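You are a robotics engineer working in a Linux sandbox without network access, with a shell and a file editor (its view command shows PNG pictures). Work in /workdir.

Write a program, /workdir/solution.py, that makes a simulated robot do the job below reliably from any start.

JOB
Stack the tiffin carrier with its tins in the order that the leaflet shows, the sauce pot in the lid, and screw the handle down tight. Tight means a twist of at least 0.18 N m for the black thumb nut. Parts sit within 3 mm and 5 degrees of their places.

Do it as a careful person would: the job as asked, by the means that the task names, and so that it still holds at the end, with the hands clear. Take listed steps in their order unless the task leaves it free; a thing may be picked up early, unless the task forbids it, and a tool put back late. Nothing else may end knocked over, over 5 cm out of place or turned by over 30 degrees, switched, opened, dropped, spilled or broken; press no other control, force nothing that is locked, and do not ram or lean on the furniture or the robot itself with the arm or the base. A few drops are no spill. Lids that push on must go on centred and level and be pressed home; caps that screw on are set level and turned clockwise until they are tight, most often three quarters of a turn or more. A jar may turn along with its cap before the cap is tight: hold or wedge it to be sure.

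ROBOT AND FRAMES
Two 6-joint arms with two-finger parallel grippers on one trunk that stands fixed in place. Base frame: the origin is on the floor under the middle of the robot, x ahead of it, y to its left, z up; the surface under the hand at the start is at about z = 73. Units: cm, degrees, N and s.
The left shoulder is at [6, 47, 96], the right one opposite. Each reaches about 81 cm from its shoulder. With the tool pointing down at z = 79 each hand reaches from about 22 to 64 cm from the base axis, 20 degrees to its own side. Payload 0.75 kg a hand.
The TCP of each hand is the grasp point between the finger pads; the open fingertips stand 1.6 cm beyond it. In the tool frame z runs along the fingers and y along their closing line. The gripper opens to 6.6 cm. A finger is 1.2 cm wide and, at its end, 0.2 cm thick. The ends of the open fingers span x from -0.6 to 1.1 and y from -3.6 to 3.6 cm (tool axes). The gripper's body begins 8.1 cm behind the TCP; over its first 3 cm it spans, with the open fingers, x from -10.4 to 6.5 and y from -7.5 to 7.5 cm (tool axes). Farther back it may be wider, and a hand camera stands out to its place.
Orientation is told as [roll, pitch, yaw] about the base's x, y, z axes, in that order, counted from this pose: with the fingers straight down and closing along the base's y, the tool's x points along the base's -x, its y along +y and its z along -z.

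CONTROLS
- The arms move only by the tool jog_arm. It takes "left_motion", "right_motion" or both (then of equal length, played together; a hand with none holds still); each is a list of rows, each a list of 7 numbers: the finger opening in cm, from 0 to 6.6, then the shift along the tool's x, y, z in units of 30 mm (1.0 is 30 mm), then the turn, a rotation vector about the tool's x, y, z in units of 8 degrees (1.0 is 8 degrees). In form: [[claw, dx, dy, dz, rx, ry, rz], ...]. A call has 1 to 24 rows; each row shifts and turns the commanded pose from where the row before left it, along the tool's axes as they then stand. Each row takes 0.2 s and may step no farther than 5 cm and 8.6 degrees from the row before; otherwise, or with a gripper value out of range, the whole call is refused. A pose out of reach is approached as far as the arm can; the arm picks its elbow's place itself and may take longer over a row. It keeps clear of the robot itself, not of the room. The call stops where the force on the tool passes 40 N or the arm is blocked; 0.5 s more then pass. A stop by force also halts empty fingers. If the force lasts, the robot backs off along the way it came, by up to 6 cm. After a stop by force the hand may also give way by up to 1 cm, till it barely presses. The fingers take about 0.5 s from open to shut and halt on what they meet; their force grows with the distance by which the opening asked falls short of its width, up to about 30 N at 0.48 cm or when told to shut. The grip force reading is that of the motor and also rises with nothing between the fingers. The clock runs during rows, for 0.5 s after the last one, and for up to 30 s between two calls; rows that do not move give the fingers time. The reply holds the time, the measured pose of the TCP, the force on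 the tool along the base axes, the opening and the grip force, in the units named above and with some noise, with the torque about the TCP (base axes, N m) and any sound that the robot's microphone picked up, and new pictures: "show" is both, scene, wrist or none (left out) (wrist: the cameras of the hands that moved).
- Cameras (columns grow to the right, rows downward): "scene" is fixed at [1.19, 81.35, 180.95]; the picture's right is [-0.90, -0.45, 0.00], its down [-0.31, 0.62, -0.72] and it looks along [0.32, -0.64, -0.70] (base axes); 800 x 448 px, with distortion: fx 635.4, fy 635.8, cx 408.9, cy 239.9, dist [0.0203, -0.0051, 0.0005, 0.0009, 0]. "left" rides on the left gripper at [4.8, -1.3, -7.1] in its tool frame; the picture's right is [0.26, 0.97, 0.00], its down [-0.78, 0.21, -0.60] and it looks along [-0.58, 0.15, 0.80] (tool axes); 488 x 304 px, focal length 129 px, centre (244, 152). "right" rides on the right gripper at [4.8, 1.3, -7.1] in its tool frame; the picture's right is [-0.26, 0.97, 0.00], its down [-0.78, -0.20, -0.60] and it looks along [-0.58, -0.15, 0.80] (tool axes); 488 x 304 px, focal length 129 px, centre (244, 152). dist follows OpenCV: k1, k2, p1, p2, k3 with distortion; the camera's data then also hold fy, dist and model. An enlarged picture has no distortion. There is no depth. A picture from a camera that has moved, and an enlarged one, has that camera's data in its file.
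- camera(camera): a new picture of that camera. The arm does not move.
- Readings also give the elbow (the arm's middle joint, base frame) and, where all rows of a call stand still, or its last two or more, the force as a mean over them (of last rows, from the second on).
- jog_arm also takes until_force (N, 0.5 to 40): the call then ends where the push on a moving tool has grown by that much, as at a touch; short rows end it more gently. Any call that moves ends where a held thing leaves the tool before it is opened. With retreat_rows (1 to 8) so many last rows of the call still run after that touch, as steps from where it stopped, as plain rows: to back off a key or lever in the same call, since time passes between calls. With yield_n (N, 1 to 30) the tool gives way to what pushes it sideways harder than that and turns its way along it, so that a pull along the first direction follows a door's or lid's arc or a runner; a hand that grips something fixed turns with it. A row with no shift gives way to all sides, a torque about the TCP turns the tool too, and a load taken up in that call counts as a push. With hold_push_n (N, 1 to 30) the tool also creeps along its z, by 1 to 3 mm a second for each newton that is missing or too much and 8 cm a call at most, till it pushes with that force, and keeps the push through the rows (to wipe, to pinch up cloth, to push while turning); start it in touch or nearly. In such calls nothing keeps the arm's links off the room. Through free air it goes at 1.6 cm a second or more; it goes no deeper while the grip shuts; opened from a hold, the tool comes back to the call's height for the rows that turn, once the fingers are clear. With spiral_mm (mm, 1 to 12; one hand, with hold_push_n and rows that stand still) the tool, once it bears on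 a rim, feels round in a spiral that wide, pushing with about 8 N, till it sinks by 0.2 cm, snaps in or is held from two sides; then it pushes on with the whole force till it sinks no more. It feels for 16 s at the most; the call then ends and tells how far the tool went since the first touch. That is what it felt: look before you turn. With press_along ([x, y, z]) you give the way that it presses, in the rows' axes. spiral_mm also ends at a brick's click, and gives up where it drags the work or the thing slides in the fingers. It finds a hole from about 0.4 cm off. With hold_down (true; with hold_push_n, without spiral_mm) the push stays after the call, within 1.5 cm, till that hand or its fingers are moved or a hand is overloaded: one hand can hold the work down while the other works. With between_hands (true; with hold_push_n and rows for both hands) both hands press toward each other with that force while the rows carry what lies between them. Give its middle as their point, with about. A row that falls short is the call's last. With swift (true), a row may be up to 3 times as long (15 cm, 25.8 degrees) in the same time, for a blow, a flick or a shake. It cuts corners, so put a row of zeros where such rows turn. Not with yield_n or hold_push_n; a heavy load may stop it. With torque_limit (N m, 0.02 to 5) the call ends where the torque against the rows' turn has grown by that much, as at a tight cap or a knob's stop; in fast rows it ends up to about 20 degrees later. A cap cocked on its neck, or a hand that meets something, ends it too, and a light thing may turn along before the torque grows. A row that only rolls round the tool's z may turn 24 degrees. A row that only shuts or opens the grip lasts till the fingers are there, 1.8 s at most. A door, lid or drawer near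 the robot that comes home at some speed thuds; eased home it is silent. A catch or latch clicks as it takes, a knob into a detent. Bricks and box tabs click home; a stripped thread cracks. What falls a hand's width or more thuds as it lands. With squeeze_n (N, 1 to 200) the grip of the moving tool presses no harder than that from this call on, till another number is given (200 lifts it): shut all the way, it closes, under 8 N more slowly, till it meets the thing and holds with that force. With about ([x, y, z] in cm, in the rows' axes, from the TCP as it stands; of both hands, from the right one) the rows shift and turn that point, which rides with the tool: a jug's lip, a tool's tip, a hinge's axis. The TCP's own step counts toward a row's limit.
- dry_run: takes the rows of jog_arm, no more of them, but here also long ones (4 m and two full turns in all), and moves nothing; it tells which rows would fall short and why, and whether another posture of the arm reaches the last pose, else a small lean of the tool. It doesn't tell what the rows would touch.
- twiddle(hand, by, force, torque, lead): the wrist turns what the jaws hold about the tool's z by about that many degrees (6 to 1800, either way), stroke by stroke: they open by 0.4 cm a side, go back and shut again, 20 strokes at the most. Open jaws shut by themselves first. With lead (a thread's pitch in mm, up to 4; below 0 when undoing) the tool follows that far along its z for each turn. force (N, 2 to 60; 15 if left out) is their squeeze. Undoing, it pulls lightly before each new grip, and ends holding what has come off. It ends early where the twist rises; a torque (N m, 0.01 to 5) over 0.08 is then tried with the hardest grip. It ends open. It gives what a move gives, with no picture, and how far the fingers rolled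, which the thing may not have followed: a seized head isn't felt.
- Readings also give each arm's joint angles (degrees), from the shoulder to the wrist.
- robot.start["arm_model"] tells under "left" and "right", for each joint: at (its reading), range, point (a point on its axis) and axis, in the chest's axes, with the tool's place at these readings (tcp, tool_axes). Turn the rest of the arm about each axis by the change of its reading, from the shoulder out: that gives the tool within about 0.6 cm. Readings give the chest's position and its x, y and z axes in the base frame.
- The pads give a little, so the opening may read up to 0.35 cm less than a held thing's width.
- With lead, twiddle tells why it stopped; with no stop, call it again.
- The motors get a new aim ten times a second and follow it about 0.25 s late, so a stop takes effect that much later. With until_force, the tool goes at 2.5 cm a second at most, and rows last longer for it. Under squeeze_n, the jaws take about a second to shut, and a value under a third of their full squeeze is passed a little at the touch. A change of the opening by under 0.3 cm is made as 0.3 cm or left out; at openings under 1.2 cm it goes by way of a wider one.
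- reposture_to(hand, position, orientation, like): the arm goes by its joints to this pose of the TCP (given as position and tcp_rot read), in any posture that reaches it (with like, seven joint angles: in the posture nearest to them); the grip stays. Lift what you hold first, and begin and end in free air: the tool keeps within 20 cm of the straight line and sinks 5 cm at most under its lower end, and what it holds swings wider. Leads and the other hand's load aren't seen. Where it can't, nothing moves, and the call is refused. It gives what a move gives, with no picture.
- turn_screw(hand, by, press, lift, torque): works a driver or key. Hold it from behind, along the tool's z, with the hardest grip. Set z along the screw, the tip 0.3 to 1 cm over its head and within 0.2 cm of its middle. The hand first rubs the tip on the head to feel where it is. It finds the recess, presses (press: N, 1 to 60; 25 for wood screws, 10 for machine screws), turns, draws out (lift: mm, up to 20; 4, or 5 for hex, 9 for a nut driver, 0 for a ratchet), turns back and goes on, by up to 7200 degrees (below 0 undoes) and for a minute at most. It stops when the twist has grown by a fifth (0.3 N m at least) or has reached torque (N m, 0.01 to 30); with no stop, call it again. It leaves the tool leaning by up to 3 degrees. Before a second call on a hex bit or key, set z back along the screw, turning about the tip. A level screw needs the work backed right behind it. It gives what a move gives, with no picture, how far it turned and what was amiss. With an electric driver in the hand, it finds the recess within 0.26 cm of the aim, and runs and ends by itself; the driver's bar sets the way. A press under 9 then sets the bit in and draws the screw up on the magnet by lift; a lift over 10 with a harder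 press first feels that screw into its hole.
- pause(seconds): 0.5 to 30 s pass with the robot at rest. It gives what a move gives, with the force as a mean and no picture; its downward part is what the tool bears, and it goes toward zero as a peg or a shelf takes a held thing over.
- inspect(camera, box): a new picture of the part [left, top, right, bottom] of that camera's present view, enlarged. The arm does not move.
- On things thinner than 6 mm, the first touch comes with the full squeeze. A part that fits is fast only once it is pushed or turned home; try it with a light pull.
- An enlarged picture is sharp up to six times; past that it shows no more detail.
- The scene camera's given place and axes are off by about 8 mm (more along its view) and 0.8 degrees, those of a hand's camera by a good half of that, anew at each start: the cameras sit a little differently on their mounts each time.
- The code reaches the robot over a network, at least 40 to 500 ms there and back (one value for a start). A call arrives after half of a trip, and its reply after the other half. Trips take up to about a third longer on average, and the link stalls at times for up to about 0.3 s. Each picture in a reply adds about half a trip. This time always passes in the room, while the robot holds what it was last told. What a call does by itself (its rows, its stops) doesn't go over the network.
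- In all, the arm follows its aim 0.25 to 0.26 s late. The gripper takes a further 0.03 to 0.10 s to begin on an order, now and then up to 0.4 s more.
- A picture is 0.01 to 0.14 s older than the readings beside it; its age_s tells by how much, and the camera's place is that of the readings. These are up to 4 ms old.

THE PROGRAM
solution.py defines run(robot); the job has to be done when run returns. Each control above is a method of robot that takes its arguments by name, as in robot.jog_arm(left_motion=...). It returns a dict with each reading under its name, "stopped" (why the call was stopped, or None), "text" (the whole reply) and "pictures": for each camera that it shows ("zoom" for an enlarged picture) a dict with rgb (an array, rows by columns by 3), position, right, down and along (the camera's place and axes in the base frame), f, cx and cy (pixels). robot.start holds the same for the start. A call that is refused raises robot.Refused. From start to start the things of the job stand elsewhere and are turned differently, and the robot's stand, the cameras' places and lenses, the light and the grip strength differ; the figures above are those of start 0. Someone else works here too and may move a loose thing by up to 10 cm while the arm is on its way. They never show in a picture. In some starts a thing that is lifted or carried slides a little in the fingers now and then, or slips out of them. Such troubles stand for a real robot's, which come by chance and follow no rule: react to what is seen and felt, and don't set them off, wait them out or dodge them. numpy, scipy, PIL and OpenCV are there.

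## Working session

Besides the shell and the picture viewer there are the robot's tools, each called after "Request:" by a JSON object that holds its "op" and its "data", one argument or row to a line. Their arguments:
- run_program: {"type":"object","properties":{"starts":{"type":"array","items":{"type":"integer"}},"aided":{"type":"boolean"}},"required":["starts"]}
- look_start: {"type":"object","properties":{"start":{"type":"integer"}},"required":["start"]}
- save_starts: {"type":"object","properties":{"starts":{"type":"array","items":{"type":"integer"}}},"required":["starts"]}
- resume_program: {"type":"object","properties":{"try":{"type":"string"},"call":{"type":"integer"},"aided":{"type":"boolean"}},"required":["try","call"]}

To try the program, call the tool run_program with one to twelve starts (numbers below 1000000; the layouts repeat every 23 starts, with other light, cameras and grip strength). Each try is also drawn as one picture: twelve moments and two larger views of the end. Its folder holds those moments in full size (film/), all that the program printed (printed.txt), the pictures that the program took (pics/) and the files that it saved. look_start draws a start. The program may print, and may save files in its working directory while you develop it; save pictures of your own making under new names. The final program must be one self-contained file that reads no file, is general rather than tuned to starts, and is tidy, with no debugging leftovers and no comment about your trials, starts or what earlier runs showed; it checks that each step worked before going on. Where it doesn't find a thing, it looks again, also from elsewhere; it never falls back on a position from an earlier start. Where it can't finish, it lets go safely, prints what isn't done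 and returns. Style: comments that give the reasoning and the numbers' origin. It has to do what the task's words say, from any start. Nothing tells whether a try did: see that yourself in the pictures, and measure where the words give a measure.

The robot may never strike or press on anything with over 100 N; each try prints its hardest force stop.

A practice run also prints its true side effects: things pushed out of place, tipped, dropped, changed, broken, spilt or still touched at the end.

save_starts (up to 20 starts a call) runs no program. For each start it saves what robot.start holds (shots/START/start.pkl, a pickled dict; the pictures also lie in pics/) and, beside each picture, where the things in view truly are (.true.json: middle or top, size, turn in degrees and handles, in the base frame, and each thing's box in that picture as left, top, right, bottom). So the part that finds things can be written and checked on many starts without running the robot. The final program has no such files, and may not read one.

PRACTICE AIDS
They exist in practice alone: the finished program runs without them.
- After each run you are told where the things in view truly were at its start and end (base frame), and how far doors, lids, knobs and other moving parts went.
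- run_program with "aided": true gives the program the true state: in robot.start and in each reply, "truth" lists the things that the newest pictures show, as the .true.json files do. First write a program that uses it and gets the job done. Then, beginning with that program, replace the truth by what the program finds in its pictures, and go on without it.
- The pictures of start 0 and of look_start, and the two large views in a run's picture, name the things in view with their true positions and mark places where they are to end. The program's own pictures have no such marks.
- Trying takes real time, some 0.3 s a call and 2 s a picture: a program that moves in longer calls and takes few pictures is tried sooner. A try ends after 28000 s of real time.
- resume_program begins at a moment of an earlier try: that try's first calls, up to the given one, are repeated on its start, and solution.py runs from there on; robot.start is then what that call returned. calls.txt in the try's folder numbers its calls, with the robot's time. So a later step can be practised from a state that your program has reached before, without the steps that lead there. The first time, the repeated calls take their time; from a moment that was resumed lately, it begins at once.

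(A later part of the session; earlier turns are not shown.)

```bash
cd /workdir; cat src/9a_scout.py src/6_finding.py
```

```text
# ---------------------------------------------------------------------------
# Looking round
# ---------------------------------------------------------------------------

# Views of the right arm that cover its half of the table from above the rods, with the wrist
# turned enough to tell its errors apart: the TCP's place, its heading, and leans ahead and aside.
VIEWS = [((31, -39, 103), 0, 0, 0), ((51, -39, 103), 0, 8, 0), ((44, -30, 102), 100, 0, 12),
         ((50, -17, 103), 15, 15, 0), ((46, -13, 103), 15, 52, 0), ((33, -13, 103), 0, 0, -8),
         ((42, -26, 102), -75, 0, -10)]
PARTS = [(colour + " tin", "tin") for colour in TIN_COLOURS] + [
    ("lid", "lid"), ("frame", "frame"), ("pot", "pot"), ("handle", "handle"), ("nut 1", "nut"), ("nut 2", "nut")]
GRID = np.dstack([*(np.indices(MAP_SIZE) * CELL + CORNER[:, None, None]), np.full(MAP_SIZE, BOARD_TOP)])
PADS = shift(.2, 0, 1.)         # the middle of the fingertips' hold, in the tool's frame
SLIDE = np.array([.55, .13, .7, 5, 11, 11])     # how far a held thing may have slid and swung there


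class Lost(Trouble):
    """A thing is not where it was believed to be."""

    def __init__(self, thing):
        super().__init__(f"the {thing.name} is not where it was")
        self.thing = thing


def view_pose(arm, place, yaw, ahead, aside):
    return (shift(*np.multiply(place, [1, arm.side, 1])) @ turn_z(arm.side * yaw) @ turn_y(-ahead)
            @ turn_x(arm.side * aside) @ DOWN)


def feet(thing, pose):
    """Points that must be on the board for a thing to rest flat on it."""
    return carry(pose, {"handle": [*RODS, 4.4 * UP], "nut": [.6 * UP, 2 * UP]}.get(thing.kind, [0 * UP]))


def moved_by(thing, pose):
    """How far another pose would take a thing, seen from above; round things have no heading."""
    points = [0 * UP, 2 * UP] if thing.kind in ROUND else RODS
    return np.linalg.norm((carry(pose, points) - carry(thing.pose, points))[:, :2], axis=1).max()


class Scout:
    """Finds the things and keeps track of them."""

    def __init__(self, robot):
        self.left, self.right = self.arms = [Arm(robot, "left"), Arm(robot, "right")]
        self.world = World(self.arms)
        self.part = {name: Thing(name, kind) for name, kind in PARTS}
        self.frame = self.part["frame"]

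    def load(self, arm):
        return next((thing for thing in self.world.things if thing.place.hand is arm), None)

    def other(self, arm):
        return self.left if arm is self.right else self.right

    def travel(self, arm, goal):
        """Takes a hand, with its load, to about a pose, clear of everything."""
        thing, other = self.load(arm), self.other(arm)
        if (np.abs(arm.miss(goal)) < [1.5, 1.5, 1.5, 8, 8, 8]).all():
            return
        room = Room(self.world, thing, added=[(other.blocks(), other.tool)])
        arm.sync()
        poses = route(arm, arm.read, arm.as_read(goal), room, thing and (thing.solids, thing.place.pose))
        if poses is None:
            raise Trouble(f"the {arm.name} hand finds no clear way")
        arm.follow([arm.joints(pose) for pose in poses])

    def park(self, arm):
        if np.linalg.norm(arm.miss(arm.parked)[:3]) > 5:
            self.travel(arm, arm.true(arm.parked))

    def survey(self):
        for arm in self.arms:
            # Tipping the shoulder back lifts the hand, also from the edge of its reach.
            arm.send(sweep(arm, arm.aim, arm.forward(arm.joints(arm.aim) + [0, -10, 0, 0, 5, 0])))
        pictures = []
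        for arm in (self.right, self.left):
            arm.send(sweep(arm, arm.aim, arm.parked))
            arm.sync()
        for arm in self.arms:
            for view in VIEWS:
                arm.send(sweep(arm, arm.aim, view_pose(arm, *view)))
                pictures.append(arm.picture())
            arm.send(sweep(arm, arm.aim, arm.parked))
        self.calibrate(pictures)
        chart = Map(pictures)
        missing = [thing for thing in self.part.values() if not self.find(thing, chart)]
        self.world.lasting = len(self.world.sightings)
        for thing in missing:
            with contextlib.suppress(Trouble):      # it may show once other things have been taken away
                self.seek(thing)

    def calibrate(self, pictures):
        """The board's straight edges, seen in many postures, give the arms' errors."""
        world = self.world
        balance(pictures)
        world.board = Thing("board", "board", Place(find_board(pictures), [3, 3, .01, .02, .02, 3]))
        world.things, world.sightings, world.lasting = [world.board], [], None
        world.refine([board_only(picture) for picture in pictures], [world.board], (6, 6, 3), .25)
        world.sightings.clear()
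        if len(world.refine(pictures, [world.board], (1.5, .7), .25)) < len(pictures) / 2:
            raise Trouble("the board's edges don't match the pictures")

    def read_leaflet(self):
        for arm in (self.right, self.left):
            self.park(self.other(arm))
            self.travel(arm, view_pose(arm, *VIEWS[4]))
            zoom = arm.zoom(arm.picture(), on_leaflet(self.world.board.pose, 10, 5), 15)
            order = zoom and read_order(zoom, self.world.board.pose)
            if order:
                return order
        raise Trouble("the leaflet can't be read")

    def resting(self, thing, pose):
        """The place of a thing at about `pose`. Away from the board's edge it rests flat, on the board or the table."""
        how = posture(thing.kind, pose)
        if thing.kind == "nut" and how == LYING:
            pose = pose @ roll_to(-pose[2])
        rest = RESTS[thing.kind][how]
        plane = pose @ inv(rest)
        on_board = self.world.inside(feet(thing, pose)).min() > .8
        on_table = self.world.inside(carry(pose, skin(thing.solids))).max() < -.2
        z = BOARD_TOP if on_board else TABLE_TOP
        if (on_board or on_table) and tilt(plane) < 5 and plane[2, 3] < z + 1:
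            return Place(levelled(plane, z) @ rest, own_axes(FLAT, rest))
        return Place(pose, own_axes(LOOSE, rest))

    def find(self, thing, chart):
        """Searches a map for a thing, upright or else lying, on the table where nothing else is known to be."""
        world = self.world
        x, y, _ = np.moveaxis(GRID - world.board.pose[:3, 3], -1, 0)
        free = (world.inside(GRID) > -13) & (x > -21) & ((x < 19) | (np.abs(y) > 30))       # not on the leaflet
        for other in world.things:
            if other not in (thing, world.board) and not other.place.hand and other.pose[2, 3] < BOARD_TOP + 3:
                taken = {"nut": 2.2, "pot": 3, "handle": 1.5}.get(other.kind, 5.5)
                free &= np.linalg.norm(GRID[..., :2] - other.pose[:2, 3], axis=2) > taken
        kind, colour, top = thing.top
        for rest in RESTS[kind][:INVERTED]:
            score, headings = search(chart, kind, colour, top @ rest)
            cell = np.unravel_index(np.where(free, score, -9).argmax(), MAP_SIZE)
            plane = shift(*GRID[cell]) @ turn_z(headings[cell])
            debug("search", thing.name, score[cell], pp(plane))
            if score[cell] < (1 if kind == "nut" else thing.match):     # shadows pass for a nut up to 0.9
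                continue
            if kind == "nut":       # too small to be fitted from afar; it is examined before it is taken
                thing.place = self.resting(thing, levelled(plane, world.ground(GRID[cell])) @ rest)
            elif not self.verify(thing, plane @ rest, chart.pictures):
                continue
            world.things += [thing] * (thing not in world.things)
            return True
        return False

    def verify(self, thing, guess, pictures):
        """Gives a thing the place near a guess where it fits the pictures. False if it doesn't."""
        world, before = self.world, thing.place
        # Of the two headings that look alike, keep to the one that the thing had.
        if before and not tilt(guess) and np.cos((heading(guess) - heading(thing.pose)) * RAD) < 0:
            guess = guess @ turn_z(180)
        rough = thing.place = Place(guess, own_axes(LOOSE, guess))
        world.refine(pictures, [thing], (1.2, .8), .4)
        thing.place = self.resting(thing, thing.pose)
        world.sightings = [sighting for sighting in world.sightings if sighting.place is not rough]
        matches = world.refine(pictures, [thing], (.5,), .4)
        debug("found", thing.name, pp(thing.pose), np.array(matches))
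        if max(matches, default=0) < thing.match:
            world.sightings = [sighting for sighting in world.sightings if sighting.place is not thing.place]
            thing.place = before
        return thing.place is not before

    def seek(self, thing):
        """Looks for a thing from one view after another, beginning where it was last seen."""
        last = thing.pose if thing.place else self.world.board.pose
        views = [(arm, view_pose(arm, *view)) for arm in self.arms if not self.load(arm) for view in VIEWS]
        pictures = []
        for arm, view in sorted(views, key=lambda item: apart(item[1], last)):
            if not self.load(self.other(arm)):
                self.park(self.other(arm))
            self.travel(arm, view)
            pictures.append(arm.picture())
            if self.find(thing, Map(pictures)):
                return
        raise Trouble(f"the {thing.name} is not to be seen")

    def examine(self, nut, picture):
        """The best fit of a nut in any posture. Black on black, its collar shows only in an enlarged picture."""
        world, place, options = self.world, nut.place, []
        middle = carry(nut.pose, 1.2 * UP)
        zoom = picture.arm.zoom(picture, middle, 3.5) or picture
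        for how, rest in enumerate(RESTS["nut"]):
            plane = shift(*middle[:2], world.ground(middle)) @ turn_z(heading(place.pose @ inv(rest)))
            spread = own_axes([.8, .8, .4, 6, 6, 25 if how == LYING else .1], rest)
            for angle in range(0, 360, 45 if how == LYING else 360):
                nut.place = self.resting(nut, plane @ turn_z(angle) @ rest)
                likely = np.minimum(spread, 5 * nut.place.spread)
                fit = world.fit(zoom, nut, .2, world.explore([zoom], nut, nut.pose, likely, shift(z=1.2), 1500))
                if fit:
                    # Edges found count for a posture and edges missed against it. An inverted
                    # nut has much the outline of an upright one, but of one that is 6 mm too low.
                    sunk = carry(nut.pose - zoom.camera() @ fit.found, UP)[2]
                    options.append(((fit.match - .5) * len(fit.points) / (1 + (sunk / .5) ** 2), fit))
        nut.place = place
        debug("examined", np.array([o[0] for o in options]))
        return max(options, key=lambda option: option[0], default=(0, None))[1]

    def confirm(self, thing, picture):
        """Measures a standing thing anew. False if it was moved or has fallen over; it has then been found again."""
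        world = self.world
        fits = ([self.examine(thing, picture)] if thing.kind == "nut"
                else [world.fit(picture, thing, doubt) for doubt in (.4, 1.2)])
        best = max(filter(None, fits), key=lambda fit: fit.match, default=None)
        if best and best.match > thing.match:
            found = best.picture.camera() @ best.found
            toppled = posture(thing.kind, found) != posture(thing.kind, thing.pose)
            moved, place = moved_by(thing, found), self.resting(thing, found)
            if moved > .3 or toppled or thing.kind == "nut" or place.spread.min() < thing.place.spread.min() / 2:
                thing.place = place     # else the earlier pictures still count
            world.sightings.append(Sighting(best, thing.place))
            world.adjust()
            debug("confirm", thing.name, best.match, "moved", moved, pp(thing.pose))
            return moved < 1.5 and not toppled
        debug("confirm failed", thing.name, best and best.match)
        if not self.find(thing, Map([picture])):
            raise Lost(thing)
        return False

    def track(self, thing, picture, witnesses=()):
        """Measures how a held thing sits in the fingers, in a picture from that hand.

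        From one side, a swung thing can look much like a straight one. So each guess is also
        held against the other camera's pictures, and has to fit the better the larger the slip is.
        """
        world, hand, before, options = self.world, thing.place.hand, thing.place.pose, []
        pivot = inv(before) @ PADS
        pivot[:2, 3] = 0        # on the thing's axis, about which a tin turns as its wall slides along
        for pictures in [[], [picture], [picture, *witnesses]][:2 + bool(witnesses)]:
            fit = world.fit(picture, thing, .25, world.explore(pictures, thing, thing.pose, SLIDE, pivot, 3000))
            if fit:
                pose = hand.lens() @ fit.found
                seen = [other.match for view in witnesses if (other := world.fit(view, thing, .3, hand.tool @ pose))]
                slip = np.abs(to_vector(inv(before @ pivot) @ pose @ pivot) / SLIDE).sum()
                options.append((fit.match + .5 * np.mean(seen or 0) - .04 * slip, fit, pose))
        _, fit, pose = max(options, key=lambda option: option[0], default=(0, None, None))
        if not fit or fit.match < .6:
            raise Lost(thing)
        thing.place = Place(pose, HELD, hand)
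        world.sightings.append(Sighting(fit, thing.place))
        debug("track", thing.name, fit.match, np.array([o[0] for o in options]), to_vector(inv(before @ pivot) @ pose @ pivot))
# ---------------------------------------------------------------------------
# Finding things. The pictures are laid flat onto level planes; a thing is where
# its edges and its colours, each at its own height, agree with them.
# ---------------------------------------------------------------------------

CELL = .25
CORNER = np.array([10., -80.])          # the map spans what the arms can reach
MAP_SIZE = (288, 576)
BOARD_BLUE = np.array([100., 138., 175.])       # the board in neutral light, for the white balance
TIN_COLOURS = ("green", "red", "white", "yellow")


def paints(rgb):
    """How much each pixel of a white-balanced picture looks like each paint, from 0 to 1."""
    r, g, b = np.moveaxis(rgb, -1, 0)
    top = np.maximum(np.maximum(r, g), b) + 10

    def above(value, level, width):
        return np.clip((value - level) / width + .5, 0, 1)

    bright = above(top, 105, 40)
    return {"blue": above((b - r) / top, .2, .1) * above((b - g) / top, .08, .08) * above(top, 60, 20),
            "green": above((g - np.maximum(r, b)) / top, .08, .12),
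            "red": above((r - np.maximum(g, b)) / top, .25, .2) * above((b - g) / top, -.16, .12),
            "yellow": above((g - b) / top, .25, .2) * above((g - r) / top, -.33, .1) * above((r - g) / top, 0, .1),
            "white": (1 - above((top - np.minimum(np.minimum(r, g), b)) / top, .24, .14)) * bright,
            "black": 1 - bright}


def balance(pictures):
    """Gives each picture the colours it would have in neutral light, going by the blue board."""
    for arm in {p.arm for p in pictures}:
        own = np.vstack([p.rgb[p.free] for p in pictures if p.arm is arm]).astype(np.float32)
        blue = own[(own[:, 2] > 1.25 * own[:, 0]) & (own[:, 2] > 50)]
        if len(blue) < 500:
            raise Trouble("the board is not in view")
        arm.gain = (BOARD_BLUE / np.median(blue, axis=0)).astype(np.float32)


class Map:
    """Some pictures, laid flat at any height and merged, the nearer view counting more."""

    def __init__(self, pictures):
        self.pictures, self.layers = pictures, {}

    def layer(self, z):
        if z not in self.layers:
            x, y = np.indices(MAP_SIZE).reshape(2, -1) * CELL + CORNER[:, None]
            total, sums = 1e-6, {}
            for picture in self.pictures:
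                points = carry(inv(picture.camera()), np.c_[x, y, np.full_like(x, z)])
                lookup = picture.pixels(points).reshape(*MAP_SIZE, 2).astype(np.float32)
                weight = (picture.shows(points) * (30 / np.linalg.norm(points, axis=1)) ** 4).reshape(MAP_SIZE)
                flat = cv2.remap(picture.smooth, lookup, None, cv2.INTER_LINEAR)
                # Edges as complex numbers of twice their direction: both signs of a step add up, clutter cancels.
                edge = ((cv2.Sobel(flat, -1, 0, 1) + 1j * cv2.Sobel(flat, -1, 1, 0)) ** 2).sum(2) / 64
                fields = paints(cv2.remap(picture.rgb, lookup, None, cv2.INTER_LINEAR) * picture.arm.gain)
                fields["edge"] = edge / (np.abs(edge) + 5 ** 2)
                total = total + weight
                sums = {key: sums.get(key, 0) + weight * field for key, field in fields.items()}
            self.layers[z] = {key: fft.fft2((value / total).astype(np.complex64)) for key, value in sums.items()}
        return self.layers[z]

    def match(self, marks):
        """For each cell, the weighted sum of the fields under marks (field, point, weight) set off from it."""
        total = 0
        for field, points, weights in marks:
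            heights = np.round(points[:, 2] / .8) * .8 + TABLE_TOP
            for z in np.unique(heights):
                kernel = np.zeros(MAP_SIZE, np.complex64)
                cells = np.round(points[heights == z, :2] / CELL).astype(int)
                np.add.at(kernel, tuple(cells.T), weights[heights == z])
                total = total + self.layer(z)[field] * fft.fft2(kernel).conj()
        return fft.ifft2(total).real


def patch(x, y, z, inside=lambda x, y: True):
    return np.array([[a, b, z] for a in np.arange(*x, CELL) for b in np.arange(*y, CELL) if inside(a, b)])


def ring(inner, outer, z, x=0.):
    return patch((-outer, outer), (-outer, outer), z, lambda a, b: inner <= np.hypot(a, b) <= outer) + [x, 0, 0]


@functools.lru_cache(None)
def looks(kind, colour):
    """The colours by which a part is known from above: (paint, points, weight)."""
    def both_ears(z):
        return np.vstack([ring(.5, .95, z, x) for x in RODS[:, 0]])

    if kind == "tin":
        return [(colour, both_ears(3.3), .7), (colour, ring(5.1, 5.45, 3.6), .3)]
    return {"lid": [("green", ring(0, 5.2, .4), .7), ("green", both_ears(.9), .3)],
            "frame": [("white", ring(0, 5.2, .8), .7), ("white", both_ears(.8), .3), ("white", ring(6.3, 7, .8), -.5)],
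            "pot": [("white", ring(0, 1.9, 2.7), .6)],
            "handle": [("black", patch((-2.75, 2.8), (-.5, .6), 4.6), .7), ("white", both_ears(.4), .3)],
            "nut": [("black", ring(.4, 1., 1.3), 1.), ("black", ring(2., 2.6, 1.3), -1.)]}[kind]


def search(chart, kind, colour, rest):
    """The best score of a part in each cell of the map, and the heading that gives it."""
    rest = shift(z=BOARD_TOP - TABLE_TOP) @ rest
    points, directions = outline(SHAPES[kind], carry(inv(rest), [0, 0, 1e3]), CELL,
                                 lambda p: p[:, 2] < 6)     # the rods' tips are too small to count
    best, headings = np.full(MAP_SIZE, -9.), np.zeros(MAP_SIZE)
    turns = 360 if posture(kind, rest) else 1 if kind in ROUND else 180
    for angle in range(0, turns, 20 if kind in ROUND else 4):
        pose = turn_z(angle) @ rest
        along = directions @ pose[:3, :3].T
        marks = [("edge", carry(pose, points), -(along[:, 0] + 1j * along[:, 1]) ** 2 / len(points))]
        painted = shift(z=BOARD_TOP - TABLE_TOP) if kind == "nut" else pose     # a nut is a black spot either way up
        marks += [(paint, carry(painted, where), np.full(len(where), weight / len(where)))
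                  for paint, where, weight in looks(kind, colour)]
        score = chart.match(marks)
        headings[score > best] = angle
        best = np.maximum(best, score)
    return best, headings


def find_board(pictures):
    chart = Map(pictures)
    blue = fft.ifft2(chart.layer(BOARD_TOP)["blue"]).real > .5
    blue = cv2.morphologyEx(blue.astype(np.uint8), cv2.MORPH_OPEN, np.ones((7, 7), np.uint8))
    if blue.sum() * CELL ** 2 < 1000:       # a third of its area
        raise Trouble("the board is not in view")
    centre, (width, length), angle = cv2.minAreaRect(np.argwhere(blue).astype(np.float32))
    return shift(*(CORNER + CELL * np.array(centre)), TABLE_TOP) @ turn_z(angle + 90 * (length > width))


def board_only(picture):
    """The picture with nothing left in it but the board's silhouette, so that no other edge can be taken for it."""
    blue = (paints(picture.rgb * picture.arm.gain)["blue"] > .5) & picture.free
    blue = cv2.morphologyEx(blue.astype(np.uint8), cv2.MORPH_OPEN, np.ones((5, 5), np.uint8))
    plain = copy.copy(picture)
    plain.smooth = np.zeros_like(picture.smooth)
    if blue.any():
        cv2.fillConvexPoly(plain.smooth, cv2.convexHull(cv2.findNonZero(blue)), (99, 99, 99))
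    plain.smooth = cv2.GaussianBlur(plain.smooth, (0, 0), 1.5)
    return plain


def on_leaflet(board, across, up):
    """Points on the leaflet, whose foot is about 23 cm behind the board's middle and which leans back by 30 degrees."""
    return board[:3, 3] + np.stack([23 + up / 2, across, up * np.cos(30 * RAD)], axis=-1)


def read_order(picture, board):
    """The tins' colours from the bottom up in the leaflet's drawing of the finished carrier, or None.

    The drawing is in the bottom row: four bands of colour with the green lid as a fifth. Every
    order is tried at every place there, and is as good as its worst band. White is the lack of paint.
    """
    points = on_leaflet(board, *np.meshgrid(np.arange(-34, 34, .1), np.arange(-4, 16, .1)))
    lookup = picture.pixels(carry(inv(picture.camera()), points.reshape(-1, 3))).astype(np.float32)
    paint = paints(cv2.remap(picture.rgb, lookup.reshape(*points.shape[:2], 2), None, cv2.INTER_LINEAR)
                   * picture.arm.gain)
    paint["white"] = 1 - np.max([paint[colour] for colour in TIN_COLOURS if colour != "white"], axis=0)
    scores = collections.defaultdict(float)
    for pitch in range(10, 14):     # mm; 11.5 on the sheet, which may stand nearer or farther
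        band = {colour: cv2.blur(paint[colour], (14, pitch)) for colour in TIN_COLOURS}
        for order in itertools.permutations(TIN_COLOURS):
            bands = [np.roll(band[colour], -i * pitch, 0) for i, colour in enumerate(order + ("green",))]
            scores[order] = max(scores[order], np.min(bands, axis=0).max())
    best, second = sorted(scores, key=scores.get)[:-3:-1]
    debug("leaflet", best, scores[best], second, scores[second])
    return best if scores[best] > max(.5, scores[second] + .1) else None
```

```bash
cd /workdir; cat src/5_world.py src/7_arm.py src/8_room.py
```

```text
# ---------------------------------------------------------------------------
# The world: the things' poses and the arms' errors, adjusted together to all
# that the pictures have shown. The joint readings repeat to a tenth of a
# millimetre but are off by millimetres and degrees; the pictures tell by how much.
# ---------------------------------------------------------------------------

# How far an upright pose may be from its first guess: shifts in cm and turns in degrees, in its own axes.
FLAT = np.array([3, 3, .03, .15, .15, 20])      # on the board
LOOSE = np.array([3, 3, .6, 15, 15, 20])        # over its edge, or not yet known
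HELD = np.array([.4, .4, .4, 5, 5, 5])          # in the fingers
STANCE = np.array([.03, .03, .03, .06, .06, .06])       # a tool, beyond what its arm's fifteen errors explain
BENT = np.array([.15, .15, .15, .6, .6, .6])        # the same under a load or a push


# The rounds of a search: its blur as a share of the spread, the share of poses kept, the outline points used.
BREEDING = [(.25, .05, 60), (.2, .035, 100), (.13, .025, 100), (.1, .02, 150), (.06, .015, 150), (.03, .01, 200),
            (0, .007, 200), (0, 0, 250)]
PENALTY = .012      # of two poses that fit alike, the one nearer to the guess wins


def levelled(pose, z=BOARD_TOP):
    return shift(z=z - pose[2, 3]) @ upright(pose)


def own_axes(spread, pose):
    """Six numbers that are meant for an upright thing, for one that may be lying."""
    vertical = np.tile(pose[2, :3] ** 2, 2)
    return np.repeat(spread[0::3], 3) * (1 - vertical) + np.repeat(spread[2::3], 3) * vertical


class Place:
    """A pose that holds for a while: where a thing stands, how it sits in a hand, or a tool's local error."""

    def __init__(self, pose, spread, hand=None, guess=None):
        self.pose, self.spread, self.hand = pose, np.asarray(spread, float), hand
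        self.guess = pose if guess is None else guess


class Thing:
    def __init__(self, name, kind, place=None):
        self.name, self.kind, self.place, self.solids = name, kind, place, tuple(SHAPES[kind])
        self.top = kind, name.split()[0], shift()       # what shows from above: its kind, colour and pose
        self.grasp = self.home = None       # how it was last taken, and from where
        self.match = .7     # a true fit matches at least this share of its outline, a false one about .4

    @property
    def pose(self):
        hand = self.place.hand
        return hand.tool @ self.place.pose if hand else self.place.pose


class Sighting:
    """A fit, with the weight that is left once its shared errors are allowed for."""

    def __init__(self, fit, place):
        self.pose, self.best, self.place, self.trust = fit.pose, fit.best, place, 1.
        picture, hand = fit.picture, place.hand
        self.viewer = (picture.arm, picture.read, picture.stance)
        self.holder = hand and (hand, hand.read, hand.stance)
        # The shapes hold to 0.15 mm. Blur shifts an outline by a quarter pixel, which reads as depth.
        ray = np.r_[inv(fit.pose)[:3, 3] - fit.points.mean(0), 0, 0, 0]
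        size = np.sqrt(fit.points.var(0).sum())
        floor = np.diag([.015] * 3 + [.015 / size / RAD] * 3) ** 2
        floor += np.outer(ray, ray) * (ray @ ray) * (.25 / picture.f / size) ** 2
        self.information = np.linalg.inv(np.linalg.inv(fit.information) + floor)

    def linearise(self):
        """The misfit, and its slopes by all that it depends on."""
        arm, read, stance = self.viewer
        tool, pose = arm.true(read) @ stance.pose, self.place.pose
        movers = [(-1, arm, read, stance, tool)]
        if self.place.hand is arm:
            pose, movers = tool @ pose, []
        elif self.holder:
            hand, read, stance = self.holder
            movers.append((1, hand, read, stance, hand.true(read) @ stance.pose))
            pose = movers[1][-1] @ pose
        camera = tool @ arm.lens()
        slopes = {self.place: np.eye(6), arm: np.c_[np.zeros((6, 9)), -frame_twists(pose, camera)]}
        for sign, mover, read, stance, frame in movers:
            slopes.setdefault(mover, np.zeros((6, 15)))[:, :9] = sign * mover.error_twists(pose, read)
            slopes[stance] = sign * frame_twists(pose, frame)
        return to_vector(inv(camera @ self.pose) @ pose) - self.best, slopes


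class World:
    def __init__(self, arms):
        self.arms, self.things, self.board = arms, [], None
        self.sightings, self.lasting = [], None       # the first `lasting` sightings are kept for good

    def adjust(self, rounds=3):
        """Gauss-Newton over all errors and places; sightings that disagree with the rest lose weight."""
        for turn in range(rounds):
            terms = [s.linearise() for s in self.sightings]
            places = [p for p in dict.fromkeys(p for _, slopes in terms for p in slopes) if p not in self.arms]
            spreads = [a.SPREAD for a in self.arms] + [p.spread for p in places]
            ends = np.cumsum([len(spread) for spread in spreads])
            index = dict(zip(self.arms + places, np.split(np.arange(ends[-1]), ends[:-1])))
            off = np.concatenate([a.errors for a in self.arms] + [to_vector(inv(p.guess) @ p.pose) for p in places])
            matrix = np.diag(np.concatenate(spreads) ** -2.)
            pull = -matrix @ off
            for sighting, (misfit, slopes) in zip(self.sightings, terms):
                if turn:
                    sighting.trust = 1 / (1 + misfit @ sighting.information @ misfit / 15)
                columns, slope = np.concatenate([index[p] for p in slopes]), np.hstack(list(slopes.values()))
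                weighted = slope.T @ sighting.information * sighting.trust
                matrix[np.ix_(columns, columns)] += weighted @ slope
                pull[columns] -= weighted @ misfit
            step = np.linalg.solve(matrix, pull)
            for arm in self.arms:
                arm.errors += step[index[arm]]
            for place in places:
                place.pose = place.pose @ from_vector(step[index[place]])

    def outline(self, picture, thing, pose):
        """What a picture shows of a thing at `pose`; other things, and the other hand, may hide it."""
        camera = picture.camera()
        others = [(inv(o.pose), o.solids) for o in self.things if o not in (thing, self.board)]
        others += [(inv(arm.tool), arm.blocks()) for arm in self.arms
                   if arm is not picture.arm and picture.stance is picture.arm.stance]

        def hidden(points):
            covered = np.zeros(len(points), bool)
            for frame, solids in others:
                local, eye = carry(frame @ pose, points), carry(frame, camera[:3, 3])
                if bounds(solids).hides(local, eye, 0.).any():
                    for solid in solids:
                        covered |= solid.hides(local, eye, 0.)
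            return covered

        return picture.outline(thing.solids, inv(camera) @ pose, hidden)

    def explore(self, pictures, thing, pose, spread, pivot, count):
        """The pose, within about `spread` round `pivot`, whose outline lies best on the pictures' edges.

        Rims, food and neighbouring parts give many parallel edges, on which a fit that only goes
        downhill would come to rest. So poses are drawn at random, and the best are bred ever more narrowly.
        """
        views, chance = [], np.random.default_rng(0)
        for picture in pictures:
            points, directions = self.outline(picture, thing, pose)
            if len(points) >= 12:
                order = chance.permutation(len(points))
                seen = inv(picture.camera()) @ pose
                scale = picture.f / np.linalg.norm(carry(seen, points), axis=1).mean()      # pixels to a cm
                views.append((picture, seen, points[order], directions[order], scale))
                pivot = shift(*points.mean(0)) if pivot is None else pivot
        if not views:
            return pose
        slack = .15 if len(views) > 1 else 0.       # cm by which two cameras may disagree

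        def moves(draws):
            poses = np.tile(np.eye(4), (len(draws), 1, 1))
            poses[:, :3, 3] = draws[:, :3] * spread[:3]
            poses[:, :3, :3] = Rotation.from_rotvec(draws[:, 3:] * spread[3:], degrees=True).as_matrix()
            return pivot @ poses @ inv(pivot)

        draws = chance.standard_normal((count, 6)) * chance.uniform(0, 1, (count, 1))
        for coarse, kept, size in BREEDING:
            poses = moves(draws)
            merit = -PENALTY * np.abs(draws).sum(1)
            for picture, seen, points, directions, scale in views:
                blur = max(1., scale * slack, scale * coarse * spread[0])
                merit += picture.scores(seen @ poses, points[:size], directions[:size], blur) / len(views)
            best = draws[np.argsort(-merit)[:int(kept * count) + 1]]
            a, b, c = best[chance.integers(len(best), size=(3, count // 5))]
            draws = np.r_[best, a + (b - c) * chance.uniform(0, .7, (len(a), 1))]
        return pose @ moves(best[:1])[0]

    def fit(self, picture, thing, doubt, pose=None):
        """Fits a thing that is within `doubt` cm of its pose (or of `pose`), without any effect on what is known."""
        camera = picture.camera()
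        pose = picture.pose_of(thing) if pose is None else pose
        spread = np.minimum(thing.place.spread + own_axes([0, 0, 1, 2, 2, 0], pose) * doubt,
                            np.repeat([1, 8], 3) * doubt)
        reach = min(doubt * picture.f / np.linalg.norm(camera[:3, 3] - pose[:3, 3]), 30)
        if thing is not self.board and reach > 3:
            likely = spread * own_axes([1, 1, .5, .5, .5, 1], pose)
            pose, reach = self.explore([picture], thing, pose, likely, None, 1000), 2.5
        points, directions = self.outline(picture, thing, pose)
        return picture.fit(points, directions, inv(camera) @ pose, spread, reach) if len(points) >= 12 else None

    def refine(self, pictures, things, doubts, least=.5):
        """Fits things in all pictures, ever more narrowly, and keeps the fits that match `least` of the outline.

        Returns the matches of the first thing.
        """
        if self.lasting:
            del self.sightings[self.lasting:-40]
        earlier = len(self.sightings)
        for doubt in doubts:
            fits = [(self.fit(picture, thing, doubt), thing) for thing in things for picture in pictures]
            fits = [(fit, thing) for fit, thing in fits if fit and fit.match >= least]
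            self.sightings[earlier:] = [Sighting(fit, thing.place) for fit, thing in fits]
            self.adjust()
        return [fit.match for fit, thing in fits if thing is things[0]]

    def inside(self, points):
        """How far within the board's edge points lie, seen from above."""
        return ([44, 17] - np.abs(carry(inv(self.board.pose), points)[..., :2])).min(-1)

    def ground(self, points):
        """The height of the board or the table under points."""
        return np.where(self.inside(points) > 0, BOARD_TOP, TABLE_TOP)


# ---------------------------------------------------------------------------
# Moving an arm
# ---------------------------------------------------------------------------

OPEN = 6.6
# Friction holds each joint until its command is this far ahead (degrees, measured on the arms).
PLAY = np.array([.15, .8, .35, .18, .22, .15])
TOUCH = 7       # N: in free air, the upward force reads 5 at the most


class Stopped(Trouble):
    """The robot ended a move early."""


def between(a, b, step, turn):
    """Poses from a (left out) to b on a straight line, `step` cm and `turn` degrees apart at the most."""
    way = to_vector(inv(a) @ b)
    count = int(max(np.linalg.norm(way[:3]) / step, np.linalg.norm(way[3:]) / turn)) + 1
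    return [a @ from_vector(way * i / count) for i in range(1, count + 1)]


class Arm(Linkage):
    """One arm. `read` is its reading, `aim` its command, and `tool` where it really is."""

    def __init__(self, robot, name):
        self.robot, self.name, self.side = robot, name, 1 if name == "right" else -1
        start = robot.start
        self.read = shift()
        self.note(start)
        self.aim, self.claw, self.gain = self.read, OPEN, np.ones(3, np.float32)
        self.play, self.synced = np.zeros(6), False
        super().__init__(np.add(start["chest position"], start["arm_model"][name]["point"][1]),
                         inv(self.read) @ camera_pose(start["pictures"][name]))
        self.parked = self.forward([30 * self.side, -30, 110, 0, 100, 0])       # high up, near its shoulder

    def note(self, reply):
        before, self.read = self.read, shift(*reply[self.name + "_position"])
        self.read[:3, :3] = Rotation.from_euler("xyz", reply[self.name + "_tcp_rot"], degrees=True).as_matrix()
        self.read = self.read @ DOWN
        self.gap, self.force = reply[self.name + "_finger_gap"], np.array(reply[self.name + "_ft_force"])
        self.reply = reply
        # The tool's local error outlasts small moves.
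        if (np.abs(to_vector(inv(before) @ self.read)) > [6, 6, 6, 12, 12, 12]).any():
            self.stance = Place(shift(), STANCE)

    @property
    def tool(self):
        return self.true(self.read) @ self.stance.pose

    def blocks(self, gap=None):
        return hand_blocks(round(self.gap if gap is None else gap, 1), self.side)

    def send(self, aims, **options):
        """Commands a row for each pose, or more where it would pass a row's limits of 5 cm and 8.6 degrees."""
        aims = [pose for a, b in zip([self.aim] + aims, aims) for pose in between(a, b, 4.8, 8.4)]
        for first in range(0, len(aims), 24):
            path, sag = [self.aim] + aims[first:first + 24], self.sag()
            rows = [[self.claw, *(to_vector(inv(a) @ b) / [3, 3, 3, 8, 8, 8]).tolist()] for a, b in zip(path, path[1:])]
            self.note(self.robot.jog_arm(**{self.name + "_motion": rows}, **options))
            self.aim = path[-1]
            for step in np.diff([self.joints(pose) for pose in path], axis=0):
                self.play = np.clip(self.play + step, -PLAY, PLAY)
            if self.reply["stopped"]:
                self.guess_aim(sag)
                raise Stopped(f"the {self.name} arm stopped: {self.reply['stopped']}")

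    def sag(self):
        """How far the joints' commands are ahead of them on account of the weight that they bear."""
        return self.joints(self.aim) - self.play - self.joints(self.read)

    def guess_aim(self, sag):
        """After a call that chose its own end, the command is known only roughly."""
        self.aim, self.play, self.synced = self.forward(self.joints(self.read) + sag), np.zeros(6), False

    def sync(self):
        """Rows are steps from a command that no reading tells. A move by joints sets it to a known pose."""
        if not self.synced:
            angles = Rotation.from_matrix((self.aim @ DOWN)[:3, :3]).as_euler("xyz", degrees=True)
            self.note(self.robot.reposture_to(hand=self.name, position=self.aim[:3, 3].tolist(),
                                              orientation=angles.tolist()))
            self.synced = True

    def follow(self, angles, **options):
        """Goes through joint readings. The command leads each joint by its sag and, while it turns, its play."""
        way = np.clip(np.diff([self.joints(self.read), *angles], axis=0) / .06, -1, 1)
        self.send([self.forward(q) for q in angles + way * PLAY + self.sag()], **options)

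    def move(self, goal, step=1., **options):
        poses = between(self.read, self.as_read(goal @ inv(self.stance.pose)), step, min(4 * step, 6))
        self.follow([self.joints(pose) for pose in poses], **options)

    def nudge(self, turns):
        """Turns some joints a little, and leaves the others at rest in the middle of their play."""
        self.follow([self.joints(self.read) + turns])

    def miss(self, goal, at=np.eye(4)):
        """How far a frame `at` on the tool is from where `goal` wants it: a shift and a turn, in the base's axes."""
        now, wanted = self.tool @ at, goal @ at
        return np.r_[wanted[:3, 3] - now[:3, 3], to_vector(wanted @ inv(now))[3:]]

    def settle(self, goal, within=.15, tries=5, step=1., **options):
        """Moves, and moves again by what friction and sag have left over, unless it has touched down."""
        for _ in range(tries):
            self.move(goal, step, **options)
            miss = self.miss(goal)
            if self.force[2] > TOUCH or np.linalg.norm(miss[:3]) < within and np.linalg.norm(miss[3:]) < 5 * within:
                return

    def trim(self, goal, points, within, tries=12):
        """Brings points on the tool over their places at `goal`, by the wrist alone.

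        The joints stick and slip by some tenths of a degree, which is least harm at the wrist.
        Each try lands anew, and a joint that is near enough is left alone.
        """
        for attempt in range(tries):
            now = carry(self.tool, points)
            miss = (carry(goal, points) - now)[:, :2]
            if np.linalg.norm(miss, axis=1).max() < within * (1 + attempt / tries):
                return
            _, pivots, axes = self.chain(self.joints(self.read))
            effect = np.array([np.cross(axes[j], now - pivots[j])[:, :2].ravel() * RAD for j in (3, 4, 5)]).T
            turns = np.linalg.solve(effect.T @ effect + 1e-4 * np.eye(3), effect.T @ miss.ravel())
            size = np.abs(effect * turns).max(0)
            self.nudge(np.r_[0, 0, 0, turns * (size >= min(.6 * within, size.max()))])

    def roll(self, to, step=23., **options):
        """Turns the last joint alone to an angle; a row that only rolls may turn 24 degrees. True if it got there."""
        turn, sag = to - self.joints(self.aim)[5], self.sag()
        count = min(int(abs(turn) / step) + 1, 24)
        rows = [[self.claw, 0, 0, 0, 0, 0, turn / count / 8]] * count
        self.note(self.robot.jog_arm(**{self.name + "_motion": rows}, **options))
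        if self.reply["stopped"]:
            self.guess_aim(sag)
        else:
            self.aim, self.play[5] = self.aim @ turn_z(turn), np.sign(turn) * PLAY[5]
        return not self.reply["stopped"]

    def grip(self, opening, **options):
        self.claw = float(opening)
        self.send([self.aim] * 3, **options)

    def develop(self, data):
        """A picture also tells the newest reading: the arm creeps on for a second after a move."""
        picture = Picture(data, self)
        self.read = picture.read
        return picture

    def picture(self):
        return self.develop(self.robot.camera(camera=self.name)["pictures"][self.name])

    def zoom(self, whole, point, radius):
        """An enlarged picture of what lies within `radius` cm of a point, or None if that is out of view."""
        point = carry(inv(whole.camera()), [point])
        size = np.array(whole.rgb.shape[1::-1])
        middle = whole.pixels(point)[0]
        if point[0, 2] < 1 or (middle < 0).any() or (middle > size).any():
            return None
        # Away from the picture's middle the wide lens stretches things by 1 / cos^2 of the angle.
        pixels = radius * whole.f * np.linalg.norm(point) / point[0, 2] ** 2
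        half = size / 2 * np.clip(2 * pixels / size[1], 1 / 6, 1)
        middle = np.clip(middle, half, size - half)
        reply = self.robot.inspect(camera=self.name, box=np.r_[middle - half, middle + half].tolist())
        return self.develop(reply["pictures"]["zoom"])


# ---------------------------------------------------------------------------
# Keeping clear: the room between a hand, its load and everything else
# ---------------------------------------------------------------------------

def gap_to(solids, pose, cloud):
    """The least distance from a shape at `pose` to a cloud of points; 5 cm stands for any more."""
    local = carry(inv(pose), cloud)
    local = local[bounds(solids).distance(local) < 5]
    if not len(local):
        return 5.
    return min(5., *(solid.distance(local).min() for solid in solids))


class Room:
    """The surroundings, less the things that a move is meant to touch, with shapes (solids, pose) added."""

    def __init__(self, world, *left_out, added=()):
        self.board, self.ground = world.board.pose[:3, 3], world.ground
        shapes = [(t.solids, t.pose) for t in world.things if t not in (world.board, *left_out)]
        self.cloud = np.vstack([carry(pose, skin(solids)) for solids, pose in [*shapes, *added]])

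    def furniture(self, points):
        """The least distance from points to the furniture.

        The leaflet, 27 high and 42 wide, stands 2 cm or more behind the board and leans back by
        30 degrees. A wall rises 13 cm beyond the board's right end and a fridge 20 beyond its left.
        The robot's stand is 83 high and ends at x = 18.
        """
        x, y, z = (points - self.board).T
        leaflet = np.maximum(np.maximum((19 - x) * .87 + z * .5, np.abs(y) - 30), z - 28)
        stand = np.maximum(points[:, 0] - 18.2, points[:, 2] - 84)
        return min(leaflet.min(), stand.min(), 57 + y.min(), 64 - y.max())

    def around(self, arm, tool, gap=None, load=None):
        """The room round a hand at `tool`, and round its load, which is (solids, pose in the hand)."""
        blocks = arm.blocks(gap)
        points = carry(tool, corners(blocks))
        # The fingertips have to come close to the board; the body behind them doesn't.
        body = points[corners(blocks)[:, 2] < -2, 2].min() - BOARD_TOP
        room = min(gap_to(blocks, tool, self.cloud), self.furniture(points), body)
        _, _, elbow, wrist, _, _ = arm.chain(arm.joints(tool))[1]
        along = np.clip((self.cloud - elbow) @ (wrist - elbow) / FOREARM ** 2, 0, 1)
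        room = min(room, np.linalg.norm(self.cloud - elbow - np.outer(along, wrist - elbow), axis=1).min() - 3.5)
        return min(room, self.round_thing(load[0], tool @ load[1])) if load else room

    def round_thing(self, solids, pose):
        return min(gap_to(solids, pose, self.cloud), self.furniture(carry(pose, skin(solids))))


def leaning(tool):
    """Whether a tool leans farther from straight down than it ever does with a tin."""
    return tilt(tool) < 143


def sweep(arm, a, b):
    """Poses from a to b. The wrist moves as the first three joints would move it, and the tool turns about the
    vertical, the way round that its last joint allows: a level load stays level. A leaning tool goes by joints."""
    qa, qb = arm.joints(a), arm.joints(b)
    spin = (qb - qa) @ [1, 0, 0, 0, 0, -1]
    rest = np.r_[0, 0, 0, to_vector(inv(a) @ turn_z(-spin) @ b)[3:]]
    for count in itertools.count(int(max(abs(spin) / 7, np.abs(qb - qa)[:3].max() / 4)) + 1, 3):
        poses = [a]
        for t in np.arange(1, count + 1) / count:
            by_joints, points, _ = arm.chain(qa + t * (qb - qa))
            level = turn_z(t * spin) @ a @ from_vector(t * rest)
            level[:3, 3] = points[3] + HAND * level[:3, 2]
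            poses.append(by_joints if leaning(a) or leaning(b) else level)
        steps = np.abs([to_vector(inv(p) @ q) for p, q in zip(poses, poses[1:])])
        if np.linalg.norm(steps[:, :3], axis=1).max() < 2.5 and np.linalg.norm(steps[:, 3:], axis=1).max() < 7.5:
            return poses[1:]


def lifted(arm, tool, z):
    """The pose raised to height z, and drawn toward the shoulder as far as reach asks."""
    pose = shift(z=max(z - tool[2, 3], 0)) @ tool
    wrist = carry(pose, [0, 0, -HAND]) - arm.shoulder
    out = np.hypot(*wrist[:2])
    limit = np.sqrt(max(59.6 ** 2 - wrist[2] ** 2, 0))      # the straight arm spans 60.6
    return shift(*(wrist[:2] / out * min(limit - out, 0))) @ pose


SIDESTEPS = [shift()] + [turn_z(a) @ shift(d) @ turn_z(-a) for d in (4, 9, 15) for a in range(0, 360, 45)]
# 2.5 cm covers the sag and the lag of an arm on the move.
BERTH = 2.5


def route(arm, start, goal, room, load=None):
    """The lowest clear way between two readings, so that what slips falls least far; None if there is none."""
    def space(pose):
        return room.around(arm, arm.true(pose), max(arm.gap, arm.claw), load) if arm.slack(pose) > -4 else -9.

    def exits(end, z, caution):
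        """Roomy poses at height z to which the tool can rise from an end.

        It comes no nearer to things than it is, and gains `caution` cm of room for each cm that it goes aside.
        """
        tops = (lifted(arm, step @ end, z) for step in SIDESTEPS)
        near = min(space(end) - .4, 1.5)
        return list(itertools.islice((top for top in tops if space(top) >= BERTH and all(
            space(pose) >= min(near + caution * apart(pose, end), BERTH - .3) for pose in sweep(arm, end, top))), 3))

    for caution, z in itertools.product((.3, 0), TABLE_TOP + np.array([6, 10, 14, 19, 24, 28, 33])):
        for detour, a, b in itertools.product((0, .25), exits(start, z, caution), exits(goal, z, caution)):
            across = sweep(arm, a, b)
            if detour:
                middle = across[len(across) // 2]
                middle = shift(*(arm.shoulder - middle[:3, 3])[:2] * detour) @ middle
                across = sweep(arm, a, middle) + sweep(arm, middle, b)
            if all(space(pose) >= BERTH - .3 for pose in across[len(across) // 2:] + across[:len(across) // 2]):
                # Each leg ends with a pause, or the lagging arm would cut the corner.
                return sweep(arm, start, a) + [a] + across + [b] + sweep(arm, b, goal)
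    return None
```

```bash
cd /workdir; ls runs/068_start337 runs/068_start311; grep -n -i -E "trouble|caught|search|found|examined" runs/068_start337/printed.txt | cut -c1-220 | tail -60; cat dev/lg.py; cat dev/full.py; cat dev/mk.sh; cat dev/util.py
```

```text
runs/068_start311:
calls.txt
film
film.png
log.txt
moves.txt
pics
printed.txt
rep
solution.py

runs/068_start337:
calls.txt
film
film.png
log.txt
moves.txt
pics
printed.txt
rep
solution.py
1:Trouble: the right arm stopped: stopped in row 6 (right hand): the held thing left the tool; the commanded pose is now the measured one
2:Trouble: the left arm stopped: stopped in row 19 (left hand): the held thing left the tool; the commanded pose is now the measured one
3:Trouble: the right arm stopped: stopped in row 20 (right hand): the held thing left the tool; the commanded pose is now the measured one
4:Trouble: the fingers missed the pot
5:Trouble: the pot is not where it was
6:Trouble: the right arm stopped: stopped in row 3 (right hand): the held thing left the tool; the commanded pose is now the measured one
7:Trouble: the pot is not where it was
8:Trouble: the pot is not where it was
import sys,re,glob
# lg.py RUN_START from to [pattern]
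d=glob.glob('/workdir/runs/%s*'%sys.argv[1])[0]; a,b=int(sys.argv[2]),int(sys.argv[3]); pat=sys.argv[4] if len(sys.argv)>4 else '.'
txt=open(d+'/log.txt').read()
for blk in re.split(r'\n(?=\[\d+\] )',txt):
    m=re.match(r'\[(\d+)\]',blk)
    if not m or not a<=int(m[1])<=b: continue
    if 'TROUBLE' in blk: blk=m[0]+' TROUBLE '+'>'.join(re.findall(r', in (\w+)',blk)[1:])+' :: '+blk.strip().split('\n')[-1][:110]
    if re.search(pat,blk): print(re.sub(r' +',' ',blk.replace('\n',' '))[:260])
_run = run
class _Enough(BaseException): pass
_note = Arm.note
def _n2(s, reply):
    if getattr(s.robot, 'n', 0) > 2300: raise _Enough()
    _note(s, reply)
Arm.note = _n2
def run(robot):
    t0 = time.time(); rb = Counted(robot)
    try: _run(rb)
    except _Enough: print('CALL BUDGET SPENT')
    print('calls', rb.n, 'real', round(time.time() - t0), 'sim', rb.last.get('time'))
#!/bin/bash
# mk.sh tail.py : build solution.py from src + dev harness + tail
cd /workdir; cat src/[1-9]*.py dev/harness.py $(for f in "$@"; do echo dev/$f; done) > solution.py
def reshape(job):
    for t in job.part.values():
        if t is not job.frame: t.solids=tuple(SHAPES[t.kind])
    job.frame.solids=tuple(SHAPES['frame'])+tuple(s.moved(*job.seat[n].pose[[0,2],3]) for n in job.seat if job.part[n] not in job.world.things for s in job.part[n].solids)
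def say(arm,tag): print(NOW(),tag,arm.reply['text'].split('\n')[:1],arm.reply['stopped'],pp(arm.tool),arm.force,arm.reply['right_ft_torque'],arm.gap,arm.joints(arm.read))
def upgrade(job):
    """Brings a job saved by run 037 up to date."""
    job.fitted=[job.part[n] for n in job.seat if job.part[n] not in job.world.things];job.finished=False
    for t in job.part.values():
        if not hasattr(t,'grasp'): t.grasp=t.home=None
        if t.kind=='handle' and t in job.fitted:
            g=[g for g in grasps('handle',1) if g.fits and not g.cost]
            t.grasp=max(g,key=lambda g:job.right.ease(job.frame.pose@job.seat['handle'].pose@g.pose))
    for a in job.arms:
        t=job.load(a) or (job.part['nut 1'] if a is job.right and hasattr(job,'grasp') and job.part['handle'] in job.fitted else None)
        if t and hasattr(job,'grasp'): t.grasp,t.home=job.grasp[a],job.home[a]
    return job
def finish(job, tighten=True):
    try:
        for _ in range(8):
            if job.unfitted(): job.persist(job.fit_next); save(job,'installed '+job.fitted[-1].name)
        if tighten: print({name: job.persist(job.tighten, job.seat[name]) for name in ("nut 2", "nut 1", "nut 2")})
        job.finished=True
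    except Trouble as e: print('GIVE UP',e)
    job.leave()
```

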